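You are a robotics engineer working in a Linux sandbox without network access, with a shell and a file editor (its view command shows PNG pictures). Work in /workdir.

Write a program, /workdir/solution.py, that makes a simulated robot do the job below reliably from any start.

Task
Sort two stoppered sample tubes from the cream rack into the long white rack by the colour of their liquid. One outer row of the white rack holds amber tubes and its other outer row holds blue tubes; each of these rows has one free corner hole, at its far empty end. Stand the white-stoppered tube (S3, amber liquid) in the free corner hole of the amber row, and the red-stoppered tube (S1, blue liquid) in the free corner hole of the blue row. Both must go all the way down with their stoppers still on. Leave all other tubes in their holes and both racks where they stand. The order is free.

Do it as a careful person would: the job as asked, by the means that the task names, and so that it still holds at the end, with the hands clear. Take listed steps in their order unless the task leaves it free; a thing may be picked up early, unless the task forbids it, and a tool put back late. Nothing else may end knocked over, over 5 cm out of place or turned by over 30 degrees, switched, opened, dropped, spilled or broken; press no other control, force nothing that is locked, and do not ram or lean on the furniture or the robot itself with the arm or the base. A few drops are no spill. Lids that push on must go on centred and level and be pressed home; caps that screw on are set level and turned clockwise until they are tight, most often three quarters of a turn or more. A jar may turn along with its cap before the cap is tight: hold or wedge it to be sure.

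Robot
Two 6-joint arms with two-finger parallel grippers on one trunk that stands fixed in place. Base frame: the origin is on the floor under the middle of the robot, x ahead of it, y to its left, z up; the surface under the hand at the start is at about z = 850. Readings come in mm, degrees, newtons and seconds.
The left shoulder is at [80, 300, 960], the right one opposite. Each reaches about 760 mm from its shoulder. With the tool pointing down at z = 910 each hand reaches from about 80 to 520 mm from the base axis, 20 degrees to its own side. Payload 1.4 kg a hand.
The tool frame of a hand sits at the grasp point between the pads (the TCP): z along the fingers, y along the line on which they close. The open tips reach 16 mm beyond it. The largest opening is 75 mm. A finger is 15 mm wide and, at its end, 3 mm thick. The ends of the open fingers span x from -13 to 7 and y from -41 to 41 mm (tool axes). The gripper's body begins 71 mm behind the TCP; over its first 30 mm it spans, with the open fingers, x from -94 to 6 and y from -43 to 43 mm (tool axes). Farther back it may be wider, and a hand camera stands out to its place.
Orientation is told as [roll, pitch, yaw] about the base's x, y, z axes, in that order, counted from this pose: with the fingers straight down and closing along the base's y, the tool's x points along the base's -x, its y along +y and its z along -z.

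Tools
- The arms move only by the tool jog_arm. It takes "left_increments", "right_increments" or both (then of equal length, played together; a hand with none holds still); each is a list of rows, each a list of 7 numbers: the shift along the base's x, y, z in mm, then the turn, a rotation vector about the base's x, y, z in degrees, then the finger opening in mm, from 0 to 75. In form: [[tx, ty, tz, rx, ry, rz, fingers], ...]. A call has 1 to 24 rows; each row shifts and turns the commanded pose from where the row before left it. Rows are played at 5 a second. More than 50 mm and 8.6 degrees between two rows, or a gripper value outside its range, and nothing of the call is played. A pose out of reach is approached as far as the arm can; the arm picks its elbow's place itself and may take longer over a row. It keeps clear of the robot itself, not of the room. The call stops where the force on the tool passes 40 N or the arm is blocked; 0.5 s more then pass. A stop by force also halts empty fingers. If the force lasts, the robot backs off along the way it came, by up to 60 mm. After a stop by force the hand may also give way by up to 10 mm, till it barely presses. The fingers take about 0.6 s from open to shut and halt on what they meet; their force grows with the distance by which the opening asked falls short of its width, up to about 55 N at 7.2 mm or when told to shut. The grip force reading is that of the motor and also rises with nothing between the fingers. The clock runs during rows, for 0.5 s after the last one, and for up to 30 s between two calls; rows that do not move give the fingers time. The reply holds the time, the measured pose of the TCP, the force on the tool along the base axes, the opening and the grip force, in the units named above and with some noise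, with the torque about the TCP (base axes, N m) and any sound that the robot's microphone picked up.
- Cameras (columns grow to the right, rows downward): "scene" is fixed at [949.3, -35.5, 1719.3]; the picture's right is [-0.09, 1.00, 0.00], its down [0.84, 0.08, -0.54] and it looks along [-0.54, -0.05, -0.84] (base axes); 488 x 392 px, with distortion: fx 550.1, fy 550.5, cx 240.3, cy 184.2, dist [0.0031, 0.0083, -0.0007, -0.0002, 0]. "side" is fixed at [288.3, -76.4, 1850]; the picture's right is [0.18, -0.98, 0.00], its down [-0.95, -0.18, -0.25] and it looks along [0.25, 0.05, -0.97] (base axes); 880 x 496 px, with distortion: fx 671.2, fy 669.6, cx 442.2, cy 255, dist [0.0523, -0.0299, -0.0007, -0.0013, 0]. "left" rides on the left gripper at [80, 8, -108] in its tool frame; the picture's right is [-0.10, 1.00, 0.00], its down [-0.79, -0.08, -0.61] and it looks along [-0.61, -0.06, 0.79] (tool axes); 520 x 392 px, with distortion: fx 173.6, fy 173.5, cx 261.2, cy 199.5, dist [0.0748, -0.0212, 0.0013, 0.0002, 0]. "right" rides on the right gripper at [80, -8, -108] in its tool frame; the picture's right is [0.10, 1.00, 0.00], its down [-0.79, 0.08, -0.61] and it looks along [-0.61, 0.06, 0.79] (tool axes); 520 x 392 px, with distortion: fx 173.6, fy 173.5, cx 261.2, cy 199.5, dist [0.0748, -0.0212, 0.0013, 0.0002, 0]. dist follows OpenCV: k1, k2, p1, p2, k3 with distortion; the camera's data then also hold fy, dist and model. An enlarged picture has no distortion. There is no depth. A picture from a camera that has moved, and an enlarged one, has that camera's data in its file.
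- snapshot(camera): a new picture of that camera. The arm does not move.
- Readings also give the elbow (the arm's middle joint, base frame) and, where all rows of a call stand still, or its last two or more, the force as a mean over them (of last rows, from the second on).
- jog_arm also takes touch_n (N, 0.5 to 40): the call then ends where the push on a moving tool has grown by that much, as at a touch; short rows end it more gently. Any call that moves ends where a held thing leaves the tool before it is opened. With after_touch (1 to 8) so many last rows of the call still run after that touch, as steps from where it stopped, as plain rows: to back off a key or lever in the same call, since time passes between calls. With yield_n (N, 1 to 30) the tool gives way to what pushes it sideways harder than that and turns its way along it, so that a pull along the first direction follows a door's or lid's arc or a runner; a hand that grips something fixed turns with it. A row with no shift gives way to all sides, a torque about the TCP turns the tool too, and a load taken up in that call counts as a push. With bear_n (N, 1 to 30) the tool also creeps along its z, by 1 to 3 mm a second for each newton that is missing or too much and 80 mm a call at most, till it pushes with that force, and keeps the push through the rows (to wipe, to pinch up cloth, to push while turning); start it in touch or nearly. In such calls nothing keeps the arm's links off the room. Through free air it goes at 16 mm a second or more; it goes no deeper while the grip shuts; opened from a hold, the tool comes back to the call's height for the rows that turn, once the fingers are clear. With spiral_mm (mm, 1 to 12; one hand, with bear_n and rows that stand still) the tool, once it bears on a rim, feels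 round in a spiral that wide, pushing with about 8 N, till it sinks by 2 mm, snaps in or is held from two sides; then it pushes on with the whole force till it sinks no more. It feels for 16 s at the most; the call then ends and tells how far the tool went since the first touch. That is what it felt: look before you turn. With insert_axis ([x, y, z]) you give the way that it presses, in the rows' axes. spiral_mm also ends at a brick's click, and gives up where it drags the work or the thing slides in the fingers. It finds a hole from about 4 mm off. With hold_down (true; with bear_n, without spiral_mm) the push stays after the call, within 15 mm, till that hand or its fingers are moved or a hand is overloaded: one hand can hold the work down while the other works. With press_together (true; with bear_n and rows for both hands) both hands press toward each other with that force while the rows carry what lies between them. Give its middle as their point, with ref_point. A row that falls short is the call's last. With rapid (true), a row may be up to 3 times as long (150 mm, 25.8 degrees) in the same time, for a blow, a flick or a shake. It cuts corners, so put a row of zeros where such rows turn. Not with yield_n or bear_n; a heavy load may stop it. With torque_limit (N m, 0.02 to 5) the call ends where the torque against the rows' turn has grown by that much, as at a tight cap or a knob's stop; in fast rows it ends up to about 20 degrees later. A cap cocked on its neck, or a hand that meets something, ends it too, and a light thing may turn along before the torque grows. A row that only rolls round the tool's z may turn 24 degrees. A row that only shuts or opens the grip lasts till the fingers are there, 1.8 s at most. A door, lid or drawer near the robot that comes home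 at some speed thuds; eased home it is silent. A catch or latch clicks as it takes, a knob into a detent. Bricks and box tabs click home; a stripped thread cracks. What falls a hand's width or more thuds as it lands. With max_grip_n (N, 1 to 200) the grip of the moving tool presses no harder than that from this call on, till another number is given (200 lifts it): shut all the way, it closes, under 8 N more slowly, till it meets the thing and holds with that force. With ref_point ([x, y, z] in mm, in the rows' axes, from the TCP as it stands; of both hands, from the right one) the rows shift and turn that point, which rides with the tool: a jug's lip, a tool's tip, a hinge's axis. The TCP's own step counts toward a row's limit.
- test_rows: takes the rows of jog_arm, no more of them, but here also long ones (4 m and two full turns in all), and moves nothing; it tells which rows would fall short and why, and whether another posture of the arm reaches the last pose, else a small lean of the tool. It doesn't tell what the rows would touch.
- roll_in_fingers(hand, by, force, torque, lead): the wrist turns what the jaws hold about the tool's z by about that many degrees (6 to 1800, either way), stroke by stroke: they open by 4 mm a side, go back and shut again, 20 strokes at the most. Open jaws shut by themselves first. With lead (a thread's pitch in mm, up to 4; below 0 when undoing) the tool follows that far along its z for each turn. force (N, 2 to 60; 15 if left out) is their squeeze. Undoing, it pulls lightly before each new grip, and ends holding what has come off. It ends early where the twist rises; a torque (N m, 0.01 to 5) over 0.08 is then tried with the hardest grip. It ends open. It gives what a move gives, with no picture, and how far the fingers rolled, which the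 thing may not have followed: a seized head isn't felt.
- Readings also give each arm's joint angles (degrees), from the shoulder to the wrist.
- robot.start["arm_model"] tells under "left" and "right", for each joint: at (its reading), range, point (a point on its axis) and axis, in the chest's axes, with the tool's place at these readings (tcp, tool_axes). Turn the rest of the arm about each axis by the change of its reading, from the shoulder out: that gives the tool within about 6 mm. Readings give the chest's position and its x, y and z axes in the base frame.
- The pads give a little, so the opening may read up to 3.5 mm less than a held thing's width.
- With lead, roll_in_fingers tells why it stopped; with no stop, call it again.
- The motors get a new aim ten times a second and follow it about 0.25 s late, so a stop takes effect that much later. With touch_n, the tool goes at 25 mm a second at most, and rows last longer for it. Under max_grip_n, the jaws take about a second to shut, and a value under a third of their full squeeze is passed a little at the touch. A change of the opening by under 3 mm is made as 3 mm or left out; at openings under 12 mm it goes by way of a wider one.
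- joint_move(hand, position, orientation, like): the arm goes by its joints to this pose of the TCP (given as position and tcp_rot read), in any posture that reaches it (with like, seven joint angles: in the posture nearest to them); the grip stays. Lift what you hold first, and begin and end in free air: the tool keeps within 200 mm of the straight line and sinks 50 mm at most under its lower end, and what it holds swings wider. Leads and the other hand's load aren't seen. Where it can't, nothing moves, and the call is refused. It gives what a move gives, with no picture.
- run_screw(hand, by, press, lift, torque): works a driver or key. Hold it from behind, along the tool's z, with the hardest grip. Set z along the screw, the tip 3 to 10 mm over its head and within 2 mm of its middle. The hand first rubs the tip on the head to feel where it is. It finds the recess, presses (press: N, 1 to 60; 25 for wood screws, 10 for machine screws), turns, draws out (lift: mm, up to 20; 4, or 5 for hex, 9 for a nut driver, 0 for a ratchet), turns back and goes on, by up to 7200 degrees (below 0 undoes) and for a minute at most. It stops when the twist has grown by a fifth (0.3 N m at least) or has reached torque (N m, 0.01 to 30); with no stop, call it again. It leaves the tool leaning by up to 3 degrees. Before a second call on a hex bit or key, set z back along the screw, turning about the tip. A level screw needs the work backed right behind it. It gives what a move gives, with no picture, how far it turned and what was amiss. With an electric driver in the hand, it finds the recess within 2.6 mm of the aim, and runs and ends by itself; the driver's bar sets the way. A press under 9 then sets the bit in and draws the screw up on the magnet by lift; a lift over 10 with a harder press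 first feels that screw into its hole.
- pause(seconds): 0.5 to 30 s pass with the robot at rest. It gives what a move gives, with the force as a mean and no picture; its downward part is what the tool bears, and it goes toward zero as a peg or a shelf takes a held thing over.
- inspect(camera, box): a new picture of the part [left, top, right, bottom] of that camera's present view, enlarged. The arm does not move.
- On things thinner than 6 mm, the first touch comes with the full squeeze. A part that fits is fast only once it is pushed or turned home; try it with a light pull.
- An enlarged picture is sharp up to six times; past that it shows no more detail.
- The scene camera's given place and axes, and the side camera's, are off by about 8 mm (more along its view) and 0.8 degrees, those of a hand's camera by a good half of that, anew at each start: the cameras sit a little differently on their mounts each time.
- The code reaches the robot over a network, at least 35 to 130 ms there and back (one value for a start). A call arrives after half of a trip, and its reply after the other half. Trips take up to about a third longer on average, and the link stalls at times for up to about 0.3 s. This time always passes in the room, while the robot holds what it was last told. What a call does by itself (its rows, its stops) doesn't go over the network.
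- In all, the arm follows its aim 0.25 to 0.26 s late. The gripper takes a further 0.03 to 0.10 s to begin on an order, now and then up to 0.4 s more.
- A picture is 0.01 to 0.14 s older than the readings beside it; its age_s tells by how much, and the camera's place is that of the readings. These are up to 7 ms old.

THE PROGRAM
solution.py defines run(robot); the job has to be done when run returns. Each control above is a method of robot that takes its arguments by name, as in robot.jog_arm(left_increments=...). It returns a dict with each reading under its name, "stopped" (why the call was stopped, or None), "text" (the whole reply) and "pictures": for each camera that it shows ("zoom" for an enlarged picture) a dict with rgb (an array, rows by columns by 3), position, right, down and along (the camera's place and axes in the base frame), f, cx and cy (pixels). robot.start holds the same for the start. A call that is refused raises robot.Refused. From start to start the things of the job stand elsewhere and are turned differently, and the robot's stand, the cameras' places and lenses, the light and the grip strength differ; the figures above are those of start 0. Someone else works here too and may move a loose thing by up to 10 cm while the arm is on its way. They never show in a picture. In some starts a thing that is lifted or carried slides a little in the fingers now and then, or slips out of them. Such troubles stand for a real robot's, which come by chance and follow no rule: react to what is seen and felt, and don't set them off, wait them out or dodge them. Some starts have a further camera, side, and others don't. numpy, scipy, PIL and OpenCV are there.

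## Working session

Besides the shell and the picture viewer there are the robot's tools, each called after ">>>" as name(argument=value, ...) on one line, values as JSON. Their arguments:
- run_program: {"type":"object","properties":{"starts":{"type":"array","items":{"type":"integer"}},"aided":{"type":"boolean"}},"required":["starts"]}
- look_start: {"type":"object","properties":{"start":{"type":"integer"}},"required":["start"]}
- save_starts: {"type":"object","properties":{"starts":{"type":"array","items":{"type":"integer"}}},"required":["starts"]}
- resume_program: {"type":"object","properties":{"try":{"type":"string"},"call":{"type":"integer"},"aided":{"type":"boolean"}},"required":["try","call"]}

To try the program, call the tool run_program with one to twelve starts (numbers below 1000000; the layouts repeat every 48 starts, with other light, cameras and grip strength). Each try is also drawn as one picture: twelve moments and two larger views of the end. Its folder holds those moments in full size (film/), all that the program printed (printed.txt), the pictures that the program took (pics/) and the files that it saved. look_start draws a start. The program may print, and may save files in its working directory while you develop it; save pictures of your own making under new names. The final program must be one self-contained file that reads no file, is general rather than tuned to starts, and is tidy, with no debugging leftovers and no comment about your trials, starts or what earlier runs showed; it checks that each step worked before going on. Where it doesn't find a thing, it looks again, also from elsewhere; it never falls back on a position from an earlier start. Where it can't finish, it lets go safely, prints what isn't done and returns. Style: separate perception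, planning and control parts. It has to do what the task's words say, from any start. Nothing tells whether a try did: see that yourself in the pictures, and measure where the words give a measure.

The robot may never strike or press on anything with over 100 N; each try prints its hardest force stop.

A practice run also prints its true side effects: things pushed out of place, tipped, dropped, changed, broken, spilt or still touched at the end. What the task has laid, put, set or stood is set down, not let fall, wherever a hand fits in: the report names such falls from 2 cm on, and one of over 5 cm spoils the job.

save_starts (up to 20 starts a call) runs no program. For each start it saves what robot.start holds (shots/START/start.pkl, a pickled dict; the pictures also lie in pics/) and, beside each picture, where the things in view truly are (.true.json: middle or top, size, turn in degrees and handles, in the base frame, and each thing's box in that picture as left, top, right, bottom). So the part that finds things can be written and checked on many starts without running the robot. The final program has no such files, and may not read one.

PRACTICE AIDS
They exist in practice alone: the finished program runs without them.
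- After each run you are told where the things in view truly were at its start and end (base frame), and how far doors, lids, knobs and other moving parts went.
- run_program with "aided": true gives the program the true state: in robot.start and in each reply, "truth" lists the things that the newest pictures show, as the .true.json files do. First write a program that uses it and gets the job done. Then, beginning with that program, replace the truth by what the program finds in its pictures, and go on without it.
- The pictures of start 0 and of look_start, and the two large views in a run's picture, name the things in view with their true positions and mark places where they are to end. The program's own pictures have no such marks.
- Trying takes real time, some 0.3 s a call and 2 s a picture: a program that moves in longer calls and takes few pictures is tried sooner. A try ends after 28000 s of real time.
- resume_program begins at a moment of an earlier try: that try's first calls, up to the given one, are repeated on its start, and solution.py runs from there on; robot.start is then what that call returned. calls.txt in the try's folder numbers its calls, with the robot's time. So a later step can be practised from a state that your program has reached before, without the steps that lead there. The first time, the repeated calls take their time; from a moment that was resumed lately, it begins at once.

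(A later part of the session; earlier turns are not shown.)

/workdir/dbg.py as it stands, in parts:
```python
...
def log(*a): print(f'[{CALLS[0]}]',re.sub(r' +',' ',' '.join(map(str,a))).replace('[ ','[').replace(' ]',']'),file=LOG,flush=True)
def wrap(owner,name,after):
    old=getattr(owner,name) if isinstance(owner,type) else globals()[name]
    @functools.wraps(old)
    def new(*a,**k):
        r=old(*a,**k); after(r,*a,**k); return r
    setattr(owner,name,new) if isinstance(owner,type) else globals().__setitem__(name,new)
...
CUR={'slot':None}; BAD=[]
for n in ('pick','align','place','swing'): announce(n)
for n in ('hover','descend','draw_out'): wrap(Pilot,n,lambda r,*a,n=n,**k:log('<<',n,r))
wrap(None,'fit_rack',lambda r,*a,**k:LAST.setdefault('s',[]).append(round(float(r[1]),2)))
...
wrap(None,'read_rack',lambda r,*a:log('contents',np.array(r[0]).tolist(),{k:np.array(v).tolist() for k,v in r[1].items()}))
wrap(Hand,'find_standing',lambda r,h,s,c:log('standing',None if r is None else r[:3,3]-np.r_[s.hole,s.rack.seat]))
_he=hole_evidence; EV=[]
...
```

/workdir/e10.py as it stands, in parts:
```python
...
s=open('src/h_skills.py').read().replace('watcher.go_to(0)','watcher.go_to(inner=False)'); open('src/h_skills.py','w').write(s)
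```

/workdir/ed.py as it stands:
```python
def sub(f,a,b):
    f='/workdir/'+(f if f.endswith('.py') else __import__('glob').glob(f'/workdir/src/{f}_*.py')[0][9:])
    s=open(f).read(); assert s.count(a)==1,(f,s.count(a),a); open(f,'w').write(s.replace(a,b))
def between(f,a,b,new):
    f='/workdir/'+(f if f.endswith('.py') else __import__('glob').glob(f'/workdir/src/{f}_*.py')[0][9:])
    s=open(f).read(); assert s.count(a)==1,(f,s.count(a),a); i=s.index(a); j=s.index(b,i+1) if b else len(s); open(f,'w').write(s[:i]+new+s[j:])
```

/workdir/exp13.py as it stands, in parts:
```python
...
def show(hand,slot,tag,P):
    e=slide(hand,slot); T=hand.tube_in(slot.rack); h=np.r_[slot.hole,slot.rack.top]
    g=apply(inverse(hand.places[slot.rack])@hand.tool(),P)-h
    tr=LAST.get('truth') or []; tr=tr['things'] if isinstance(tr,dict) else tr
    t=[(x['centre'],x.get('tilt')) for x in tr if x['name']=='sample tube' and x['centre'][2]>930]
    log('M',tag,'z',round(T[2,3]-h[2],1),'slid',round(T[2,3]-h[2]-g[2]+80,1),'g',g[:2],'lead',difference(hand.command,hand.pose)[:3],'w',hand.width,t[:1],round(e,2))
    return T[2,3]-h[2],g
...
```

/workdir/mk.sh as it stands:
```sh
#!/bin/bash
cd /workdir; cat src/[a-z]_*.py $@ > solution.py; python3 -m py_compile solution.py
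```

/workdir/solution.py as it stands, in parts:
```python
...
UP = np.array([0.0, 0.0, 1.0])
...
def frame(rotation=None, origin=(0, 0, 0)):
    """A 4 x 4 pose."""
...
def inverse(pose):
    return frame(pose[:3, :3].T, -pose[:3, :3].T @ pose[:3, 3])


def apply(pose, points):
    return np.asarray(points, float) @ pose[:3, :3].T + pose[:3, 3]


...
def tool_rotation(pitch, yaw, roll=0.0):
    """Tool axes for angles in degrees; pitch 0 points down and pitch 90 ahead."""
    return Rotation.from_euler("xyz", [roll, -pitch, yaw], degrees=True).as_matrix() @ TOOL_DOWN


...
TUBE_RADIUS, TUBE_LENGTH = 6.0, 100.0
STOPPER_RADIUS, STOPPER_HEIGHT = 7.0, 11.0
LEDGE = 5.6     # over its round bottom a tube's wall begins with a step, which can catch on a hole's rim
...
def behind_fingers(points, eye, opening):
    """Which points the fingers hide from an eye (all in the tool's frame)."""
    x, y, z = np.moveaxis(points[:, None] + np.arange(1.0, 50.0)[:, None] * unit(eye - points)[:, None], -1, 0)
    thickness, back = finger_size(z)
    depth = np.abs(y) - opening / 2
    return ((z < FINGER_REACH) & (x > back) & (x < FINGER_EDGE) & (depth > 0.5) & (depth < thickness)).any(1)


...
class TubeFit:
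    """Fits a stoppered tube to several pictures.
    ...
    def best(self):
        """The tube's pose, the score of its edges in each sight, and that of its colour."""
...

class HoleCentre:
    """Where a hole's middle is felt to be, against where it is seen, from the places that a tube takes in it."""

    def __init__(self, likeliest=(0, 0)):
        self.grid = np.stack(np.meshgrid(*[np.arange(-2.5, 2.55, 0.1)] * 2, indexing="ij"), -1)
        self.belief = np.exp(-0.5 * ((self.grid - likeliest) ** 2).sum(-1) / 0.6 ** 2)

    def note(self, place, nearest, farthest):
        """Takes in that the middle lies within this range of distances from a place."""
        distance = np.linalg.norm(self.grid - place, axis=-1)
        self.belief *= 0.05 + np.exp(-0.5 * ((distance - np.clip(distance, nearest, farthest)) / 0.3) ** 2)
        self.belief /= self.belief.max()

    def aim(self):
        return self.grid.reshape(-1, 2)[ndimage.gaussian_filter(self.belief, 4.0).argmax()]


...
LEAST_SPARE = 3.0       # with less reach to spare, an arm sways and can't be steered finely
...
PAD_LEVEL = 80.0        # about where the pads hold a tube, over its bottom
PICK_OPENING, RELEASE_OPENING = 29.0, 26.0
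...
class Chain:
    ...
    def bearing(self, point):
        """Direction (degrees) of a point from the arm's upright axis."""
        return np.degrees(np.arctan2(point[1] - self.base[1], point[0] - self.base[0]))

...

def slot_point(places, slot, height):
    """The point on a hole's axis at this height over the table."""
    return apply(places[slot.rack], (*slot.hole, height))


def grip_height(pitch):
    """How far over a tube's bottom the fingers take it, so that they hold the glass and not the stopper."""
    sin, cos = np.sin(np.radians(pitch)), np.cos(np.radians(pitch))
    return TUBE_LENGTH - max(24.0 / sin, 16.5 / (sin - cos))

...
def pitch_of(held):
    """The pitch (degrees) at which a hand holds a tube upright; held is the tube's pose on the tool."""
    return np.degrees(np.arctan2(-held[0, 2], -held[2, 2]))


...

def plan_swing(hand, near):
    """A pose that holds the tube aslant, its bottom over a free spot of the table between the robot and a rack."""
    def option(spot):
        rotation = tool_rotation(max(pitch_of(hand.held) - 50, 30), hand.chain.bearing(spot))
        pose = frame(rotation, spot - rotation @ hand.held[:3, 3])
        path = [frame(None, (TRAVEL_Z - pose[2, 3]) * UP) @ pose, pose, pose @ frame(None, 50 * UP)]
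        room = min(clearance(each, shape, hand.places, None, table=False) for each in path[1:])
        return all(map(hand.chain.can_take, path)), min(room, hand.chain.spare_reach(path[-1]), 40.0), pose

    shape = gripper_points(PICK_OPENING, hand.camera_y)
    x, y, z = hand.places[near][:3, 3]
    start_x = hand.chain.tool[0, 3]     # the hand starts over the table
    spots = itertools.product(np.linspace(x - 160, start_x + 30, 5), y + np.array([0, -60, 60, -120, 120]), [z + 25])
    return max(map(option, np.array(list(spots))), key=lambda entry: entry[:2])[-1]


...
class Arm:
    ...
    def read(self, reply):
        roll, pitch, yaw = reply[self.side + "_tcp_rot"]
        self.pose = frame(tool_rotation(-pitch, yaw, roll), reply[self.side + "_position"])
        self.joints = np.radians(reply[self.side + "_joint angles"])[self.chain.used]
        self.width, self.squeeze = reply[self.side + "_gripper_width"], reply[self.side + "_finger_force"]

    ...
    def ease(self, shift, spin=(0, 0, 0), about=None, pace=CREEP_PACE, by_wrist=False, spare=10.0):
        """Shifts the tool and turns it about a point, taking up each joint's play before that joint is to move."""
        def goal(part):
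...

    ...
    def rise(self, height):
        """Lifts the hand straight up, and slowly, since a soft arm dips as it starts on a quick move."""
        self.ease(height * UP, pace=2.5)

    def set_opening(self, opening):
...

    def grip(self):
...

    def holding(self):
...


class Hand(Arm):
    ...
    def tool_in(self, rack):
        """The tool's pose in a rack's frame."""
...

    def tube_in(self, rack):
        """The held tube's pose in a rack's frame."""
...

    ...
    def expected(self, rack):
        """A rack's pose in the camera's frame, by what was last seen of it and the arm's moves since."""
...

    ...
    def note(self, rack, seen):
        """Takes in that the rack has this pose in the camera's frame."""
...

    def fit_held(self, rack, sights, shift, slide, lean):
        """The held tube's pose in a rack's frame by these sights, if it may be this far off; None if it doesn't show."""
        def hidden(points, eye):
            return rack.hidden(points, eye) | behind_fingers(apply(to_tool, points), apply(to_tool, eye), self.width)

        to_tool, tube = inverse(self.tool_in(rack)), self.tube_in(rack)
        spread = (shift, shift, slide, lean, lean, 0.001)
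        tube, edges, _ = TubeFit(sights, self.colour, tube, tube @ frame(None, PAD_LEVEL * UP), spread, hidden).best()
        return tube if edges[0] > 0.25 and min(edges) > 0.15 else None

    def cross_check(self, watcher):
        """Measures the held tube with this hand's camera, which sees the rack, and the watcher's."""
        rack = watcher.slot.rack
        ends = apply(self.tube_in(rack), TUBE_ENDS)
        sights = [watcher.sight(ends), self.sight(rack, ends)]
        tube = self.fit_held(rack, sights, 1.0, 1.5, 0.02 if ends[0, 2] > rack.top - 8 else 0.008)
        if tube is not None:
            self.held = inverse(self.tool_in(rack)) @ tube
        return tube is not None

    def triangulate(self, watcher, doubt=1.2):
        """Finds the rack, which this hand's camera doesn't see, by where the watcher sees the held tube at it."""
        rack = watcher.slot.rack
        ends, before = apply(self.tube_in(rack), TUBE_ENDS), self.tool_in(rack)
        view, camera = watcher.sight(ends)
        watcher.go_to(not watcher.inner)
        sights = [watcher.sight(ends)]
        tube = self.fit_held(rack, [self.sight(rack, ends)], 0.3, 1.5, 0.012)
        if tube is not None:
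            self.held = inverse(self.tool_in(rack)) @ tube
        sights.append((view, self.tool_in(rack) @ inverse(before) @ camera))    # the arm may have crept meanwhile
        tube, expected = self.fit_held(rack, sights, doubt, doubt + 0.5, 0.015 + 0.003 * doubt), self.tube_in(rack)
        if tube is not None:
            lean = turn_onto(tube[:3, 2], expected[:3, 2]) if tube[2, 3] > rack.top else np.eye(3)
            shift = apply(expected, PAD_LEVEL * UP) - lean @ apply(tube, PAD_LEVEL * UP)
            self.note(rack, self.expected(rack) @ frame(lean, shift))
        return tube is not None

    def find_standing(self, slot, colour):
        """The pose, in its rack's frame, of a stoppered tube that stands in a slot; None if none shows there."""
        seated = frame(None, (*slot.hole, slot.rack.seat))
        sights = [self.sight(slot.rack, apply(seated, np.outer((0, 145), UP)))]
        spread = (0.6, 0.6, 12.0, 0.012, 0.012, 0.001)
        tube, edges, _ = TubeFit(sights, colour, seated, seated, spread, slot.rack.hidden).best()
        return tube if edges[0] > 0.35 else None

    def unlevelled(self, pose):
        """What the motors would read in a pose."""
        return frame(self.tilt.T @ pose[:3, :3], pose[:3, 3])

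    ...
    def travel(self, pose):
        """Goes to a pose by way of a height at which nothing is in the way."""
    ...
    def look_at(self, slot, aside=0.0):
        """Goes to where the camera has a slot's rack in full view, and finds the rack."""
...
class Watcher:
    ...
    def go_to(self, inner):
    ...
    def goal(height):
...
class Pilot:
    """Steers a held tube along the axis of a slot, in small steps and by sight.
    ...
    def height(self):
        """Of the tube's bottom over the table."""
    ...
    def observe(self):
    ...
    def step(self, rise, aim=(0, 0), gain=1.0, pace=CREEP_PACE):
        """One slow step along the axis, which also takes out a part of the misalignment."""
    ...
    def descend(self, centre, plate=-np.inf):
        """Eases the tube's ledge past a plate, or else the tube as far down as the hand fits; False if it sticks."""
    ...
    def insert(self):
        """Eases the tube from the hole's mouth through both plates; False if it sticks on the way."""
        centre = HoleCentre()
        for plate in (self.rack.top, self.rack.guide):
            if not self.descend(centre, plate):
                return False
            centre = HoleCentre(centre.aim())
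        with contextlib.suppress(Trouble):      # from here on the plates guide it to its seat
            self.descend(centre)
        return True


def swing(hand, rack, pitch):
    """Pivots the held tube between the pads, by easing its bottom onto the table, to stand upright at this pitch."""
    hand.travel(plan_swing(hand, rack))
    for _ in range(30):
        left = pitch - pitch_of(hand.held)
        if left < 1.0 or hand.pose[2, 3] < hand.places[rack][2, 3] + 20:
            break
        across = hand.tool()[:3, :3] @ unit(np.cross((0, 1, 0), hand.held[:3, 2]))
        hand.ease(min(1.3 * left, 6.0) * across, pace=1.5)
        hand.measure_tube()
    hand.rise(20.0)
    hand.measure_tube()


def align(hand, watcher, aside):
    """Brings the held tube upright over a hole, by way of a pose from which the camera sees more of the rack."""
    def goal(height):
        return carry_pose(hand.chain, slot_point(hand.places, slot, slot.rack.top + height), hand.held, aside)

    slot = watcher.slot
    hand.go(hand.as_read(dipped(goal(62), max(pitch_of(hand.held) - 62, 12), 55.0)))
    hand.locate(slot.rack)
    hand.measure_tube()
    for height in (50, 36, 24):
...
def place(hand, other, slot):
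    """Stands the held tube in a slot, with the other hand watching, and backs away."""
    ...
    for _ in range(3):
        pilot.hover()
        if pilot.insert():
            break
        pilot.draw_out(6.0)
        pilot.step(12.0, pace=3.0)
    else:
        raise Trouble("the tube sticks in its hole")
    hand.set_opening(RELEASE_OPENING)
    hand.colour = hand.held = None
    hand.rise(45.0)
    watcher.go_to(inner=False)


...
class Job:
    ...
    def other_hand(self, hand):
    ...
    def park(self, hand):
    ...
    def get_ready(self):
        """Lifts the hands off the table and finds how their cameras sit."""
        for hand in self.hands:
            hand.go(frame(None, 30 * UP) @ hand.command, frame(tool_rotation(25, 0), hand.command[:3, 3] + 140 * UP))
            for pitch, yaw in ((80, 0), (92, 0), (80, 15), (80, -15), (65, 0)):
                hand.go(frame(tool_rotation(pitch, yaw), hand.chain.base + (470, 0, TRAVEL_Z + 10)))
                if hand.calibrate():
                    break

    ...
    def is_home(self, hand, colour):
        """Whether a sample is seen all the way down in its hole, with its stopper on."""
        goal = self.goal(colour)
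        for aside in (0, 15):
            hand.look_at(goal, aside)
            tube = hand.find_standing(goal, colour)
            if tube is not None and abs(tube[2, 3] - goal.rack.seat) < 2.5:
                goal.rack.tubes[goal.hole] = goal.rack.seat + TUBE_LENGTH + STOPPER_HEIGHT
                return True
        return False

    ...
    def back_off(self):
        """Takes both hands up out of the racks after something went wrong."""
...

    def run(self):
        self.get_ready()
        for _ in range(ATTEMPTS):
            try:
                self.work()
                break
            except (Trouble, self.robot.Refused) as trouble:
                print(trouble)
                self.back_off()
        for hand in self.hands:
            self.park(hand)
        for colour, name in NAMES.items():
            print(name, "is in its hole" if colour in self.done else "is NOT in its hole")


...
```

```bash
cd /workdir && cp -r src src_053 && python - <<'E'
from ed import *
# perception: standing tube
sub('c','''class HoleCentre:''','''def find_standing(sight, rack, hole, colour, hidden):
    """The pose of a stoppered tube in a hole, on its seat or caught on the guide plate; None if none shows there."""
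    starts = [frame(None, (*hole, height)) for height in (rack.seat, rack.guide - LEDGE)]
    spread = (0.6, 0.6, 3.0, 0.022, 0.022, 0.001)
    tube, edges, _ = max((TubeFit([sight], colour, start, start, spread, hidden).best() for start in starts),
                         key=lambda fit: fit[1])
    return tube if edges[0] > 0.42 else None


class HoleCentre:''')
between('g','''    def fit_held(self''','''    def cross_check''','''    def cover(self, rack):
        """A test for which points, in a rack's frame, that rack and these fingers hide from an eye."""
        def hidden(points, eye):
            return rack.hidden(points, eye) | behind_fingers(apply(to_tool, points), apply(to_tool, eye), self.width)

        to_tool = inverse(self.tool_in(rack))
        return hidden

    def fit_held(self, rack, sights, shift, slide, lean):
        """The held tube's pose in a rack's frame by these sights, if it may be this far off; None if it doesn't show."""
        tube, spread = self.tube_in(rack), (shift, shift, slide, lean, lean, 0.001)
        pivot = tube @ frame(None, PAD_LEVEL * UP)
        tube, edges, _ = TubeFit(sights, self.colour, tube, pivot, spread, self.cover(rack)).best()
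        return tube if edges[0] > 0.25 and min(edges) > 0.15 else None

''')
sub('g','''            self.note(rack, self.expected(rack) @ frame(lean, shift))
''','''            self.note(rack, self.expected(rack) @ frame(lean, shift))
            self.held = inverse(self.tool_in(rack)) @ tube
''')
between('g','''    def find_standing(self''','''    def unlevelled''','')
sub('e','''def slot_point(places, slot, height):
    """The point on a hole's axis at this height over the table."""
    return apply(places[slot.rack], (*slot.hole, height))
''','''def slot_point(places, slot, height):
    """The point on a hole's axis at this height over the table."""
    return apply(places[slot.rack], (*slot.hole, height))


def slot_ends(slot):
    """The ends, in its rack's frame, of the stretch of a hole's axis where a tube may stand."""
    return np.array([(*slot.hole, slot.rack.seat), (*slot.hole, slot.rack.guide + TUBE_LENGTH + STOPPER_HEIGHT)])
''')
sub('h','''            self.descend(centre)
        return True
''','''            self.descend(centre)
        return True

    def caught(self):
        """Whether the tube, which has been let go, is seen to stand on the rim of the guide plate's hole."""
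        sight = self.watcher.sight(slot_ends(self.slot))
        tube = find_standing(sight, *self.slot, self.hand.colour, self.hand.cover(self.rack))
        return tube is not None and tube[2, 3] > (self.rack.seat + self.rack.guide) / 2

    def let_go(self):
        """Opens the fingers. A tube that then catches on the guide plate is taken again and set straight."""
        hand, ledge = self.hand, self.rack.guide - LEDGE
        hand.set_opening(RELEASE_OPENING)
        for _ in range(4):
            if self.height() < ledge - 3.5 or not self.caught():
                break
            with contextlib.suppress(Trouble):
                hand.grip()
                hand.held = hand.held @ frame(None, (ledge - self.height()) * UP)
                hand.triangulate(self.watcher, 4.0)
                self.observe()
                self.free_axis = hand.held[:3, 2]
                for _ in range(3):
                    self.step(0.0)
            hand.set_opening(RELEASE_OPENING)
        hand.colour = hand.held = None
''')
sub('h','''    hand.set_opening(RELEASE_OPENING)
    hand.colour = hand.held = None
    hand.rise(45.0)
    watcher.go_to(inner=False)
''','''    pilot.let_go()
    hand.rise(45.0)
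    watcher.go_to(inner=False)


def lay_down(hand, rack):
    """Lays the held tube on a free spot of the table."""
    hand.travel(plan_table_spot(hand, rack, max(pitch_of(hand.held) - 88, 0)))
    hand.ease(-20.0 * UP, pace=2.5)
    hand.set_opening(RELEASE_OPENING)
    hand.colour = hand.held = None
    hand.rise(60.0)
''')
sub('h','hand.travel(plan_swing(hand, rack))','hand.travel(plan_table_spot(hand, rack, max(pitch_of(hand.held) - 50, 30)))')
sub('e','''def plan_swing(hand, near):
    """A pose that holds the tube aslant, its bottom over a free spot of the table between the robot and a rack."""''','''def plan_table_spot(hand, near, pitch):
    """A pose at this pitch that holds the tube's bottom over a free spot of the table between the robot and a rack."""''')
sub('e','rotation = tool_rotation(max(pitch_of(hand.held) - 50, 30), hand.chain.bearing(spot))','rotation = tool_rotation(pitch, hand.chain.bearing(spot))')
sub('i','''        for aside in (0, 15):
            hand.look_at(goal, aside)
            tube = hand.find_standing(goal, colour)
''','''        for aside in (0, 15, -15):
            hand.look_at(goal, aside)
            tube = find_standing(hand.sight(goal.rack, slot_ends(goal)), *goal, colour, hand.cover(goal.rack))
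''')
sub('i','abs(tube[2, 3] - goal.rack.seat) < 2.5','abs(tube[2, 3] - goal.rack.seat) < 3.0')
sub('i','''    def run(self):
        self.get_ready()''','''    def give_up(self, hand):
        """Frees a hand of its sample, which goes back into its hole or, failing that, onto the table."""
        try:
            place(hand, self.other_hand(hand), self.sources[hand.colour])
        except (Trouble, KeyError, self.robot.Refused):
            self.back_off()
            if hand.holding():
                lay_down(hand, self.cream)

    def run(self):
        self.get_ready()''')
sub('i','''        for hand in self.hands:
            self.park(hand)
        for colour, name''','''        for hand in self.hands:
            if hand.holding():
                self.give_up(hand)
        for hand in self.hands:
            self.park(hand)
        for colour, name''')
sub('dbg.py',"wrap(Hand,'find_standing',lambda r,h,s,c:log('standing',None if r is None else r[:3,3]-np.r_[s.hole,s.rack.seat]))","wrap(None,'find_standing',lambda r,s,rack,hole,*a:log('standing',None if r is None else (r[:3,3]-np.r_[hole,rack.seat],np.degrees(r[:2,2]))))")
sub('dbg.py',"('hover','descend','draw_out')","('hover','descend','draw_out','let_go')")
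sub('dbg.py',"('pick','align','place','swing')","('pick','align','place','swing','lay_down')")
E
cat > x_catch.py <<'E'


_lg=Pilot.let_go
def _let_go(p):
    h=p.hand
    if p.height()>p.rack.guide-LEDGE+4:
        a=np.random.default_rng(CALLS[0]).uniform(0,6.3); log('FORCE lean',round(a,1))
        h.ease(0*UP,np.radians(2.6)*np.array([np.cos(a),np.sin(a),0]),slot_point(h.places,p.slot,p.rack.top-4),by_wrist=True,spare=LEAST_SPARE); p.observe()
    _lg(p)
Pilot.let_go=_let_go
E
./mk.sh dbg.py x_catch.py; python -c "import ast;ast.parse(open('solution.py').read())"; python -m pyflakes solution.py 2>&1 | head -5
```

```text
python3.13: No module named pyflakes
```

```bash
cd /workdir && python - <<'E'
from ed import *
sub('i','except (Trouble, KeyError, self.robot.Refused):','except (Trouble, self.robot.Refused):')
E
./mk.sh dbg.py x_catch.py
```

```text
(no output)
```

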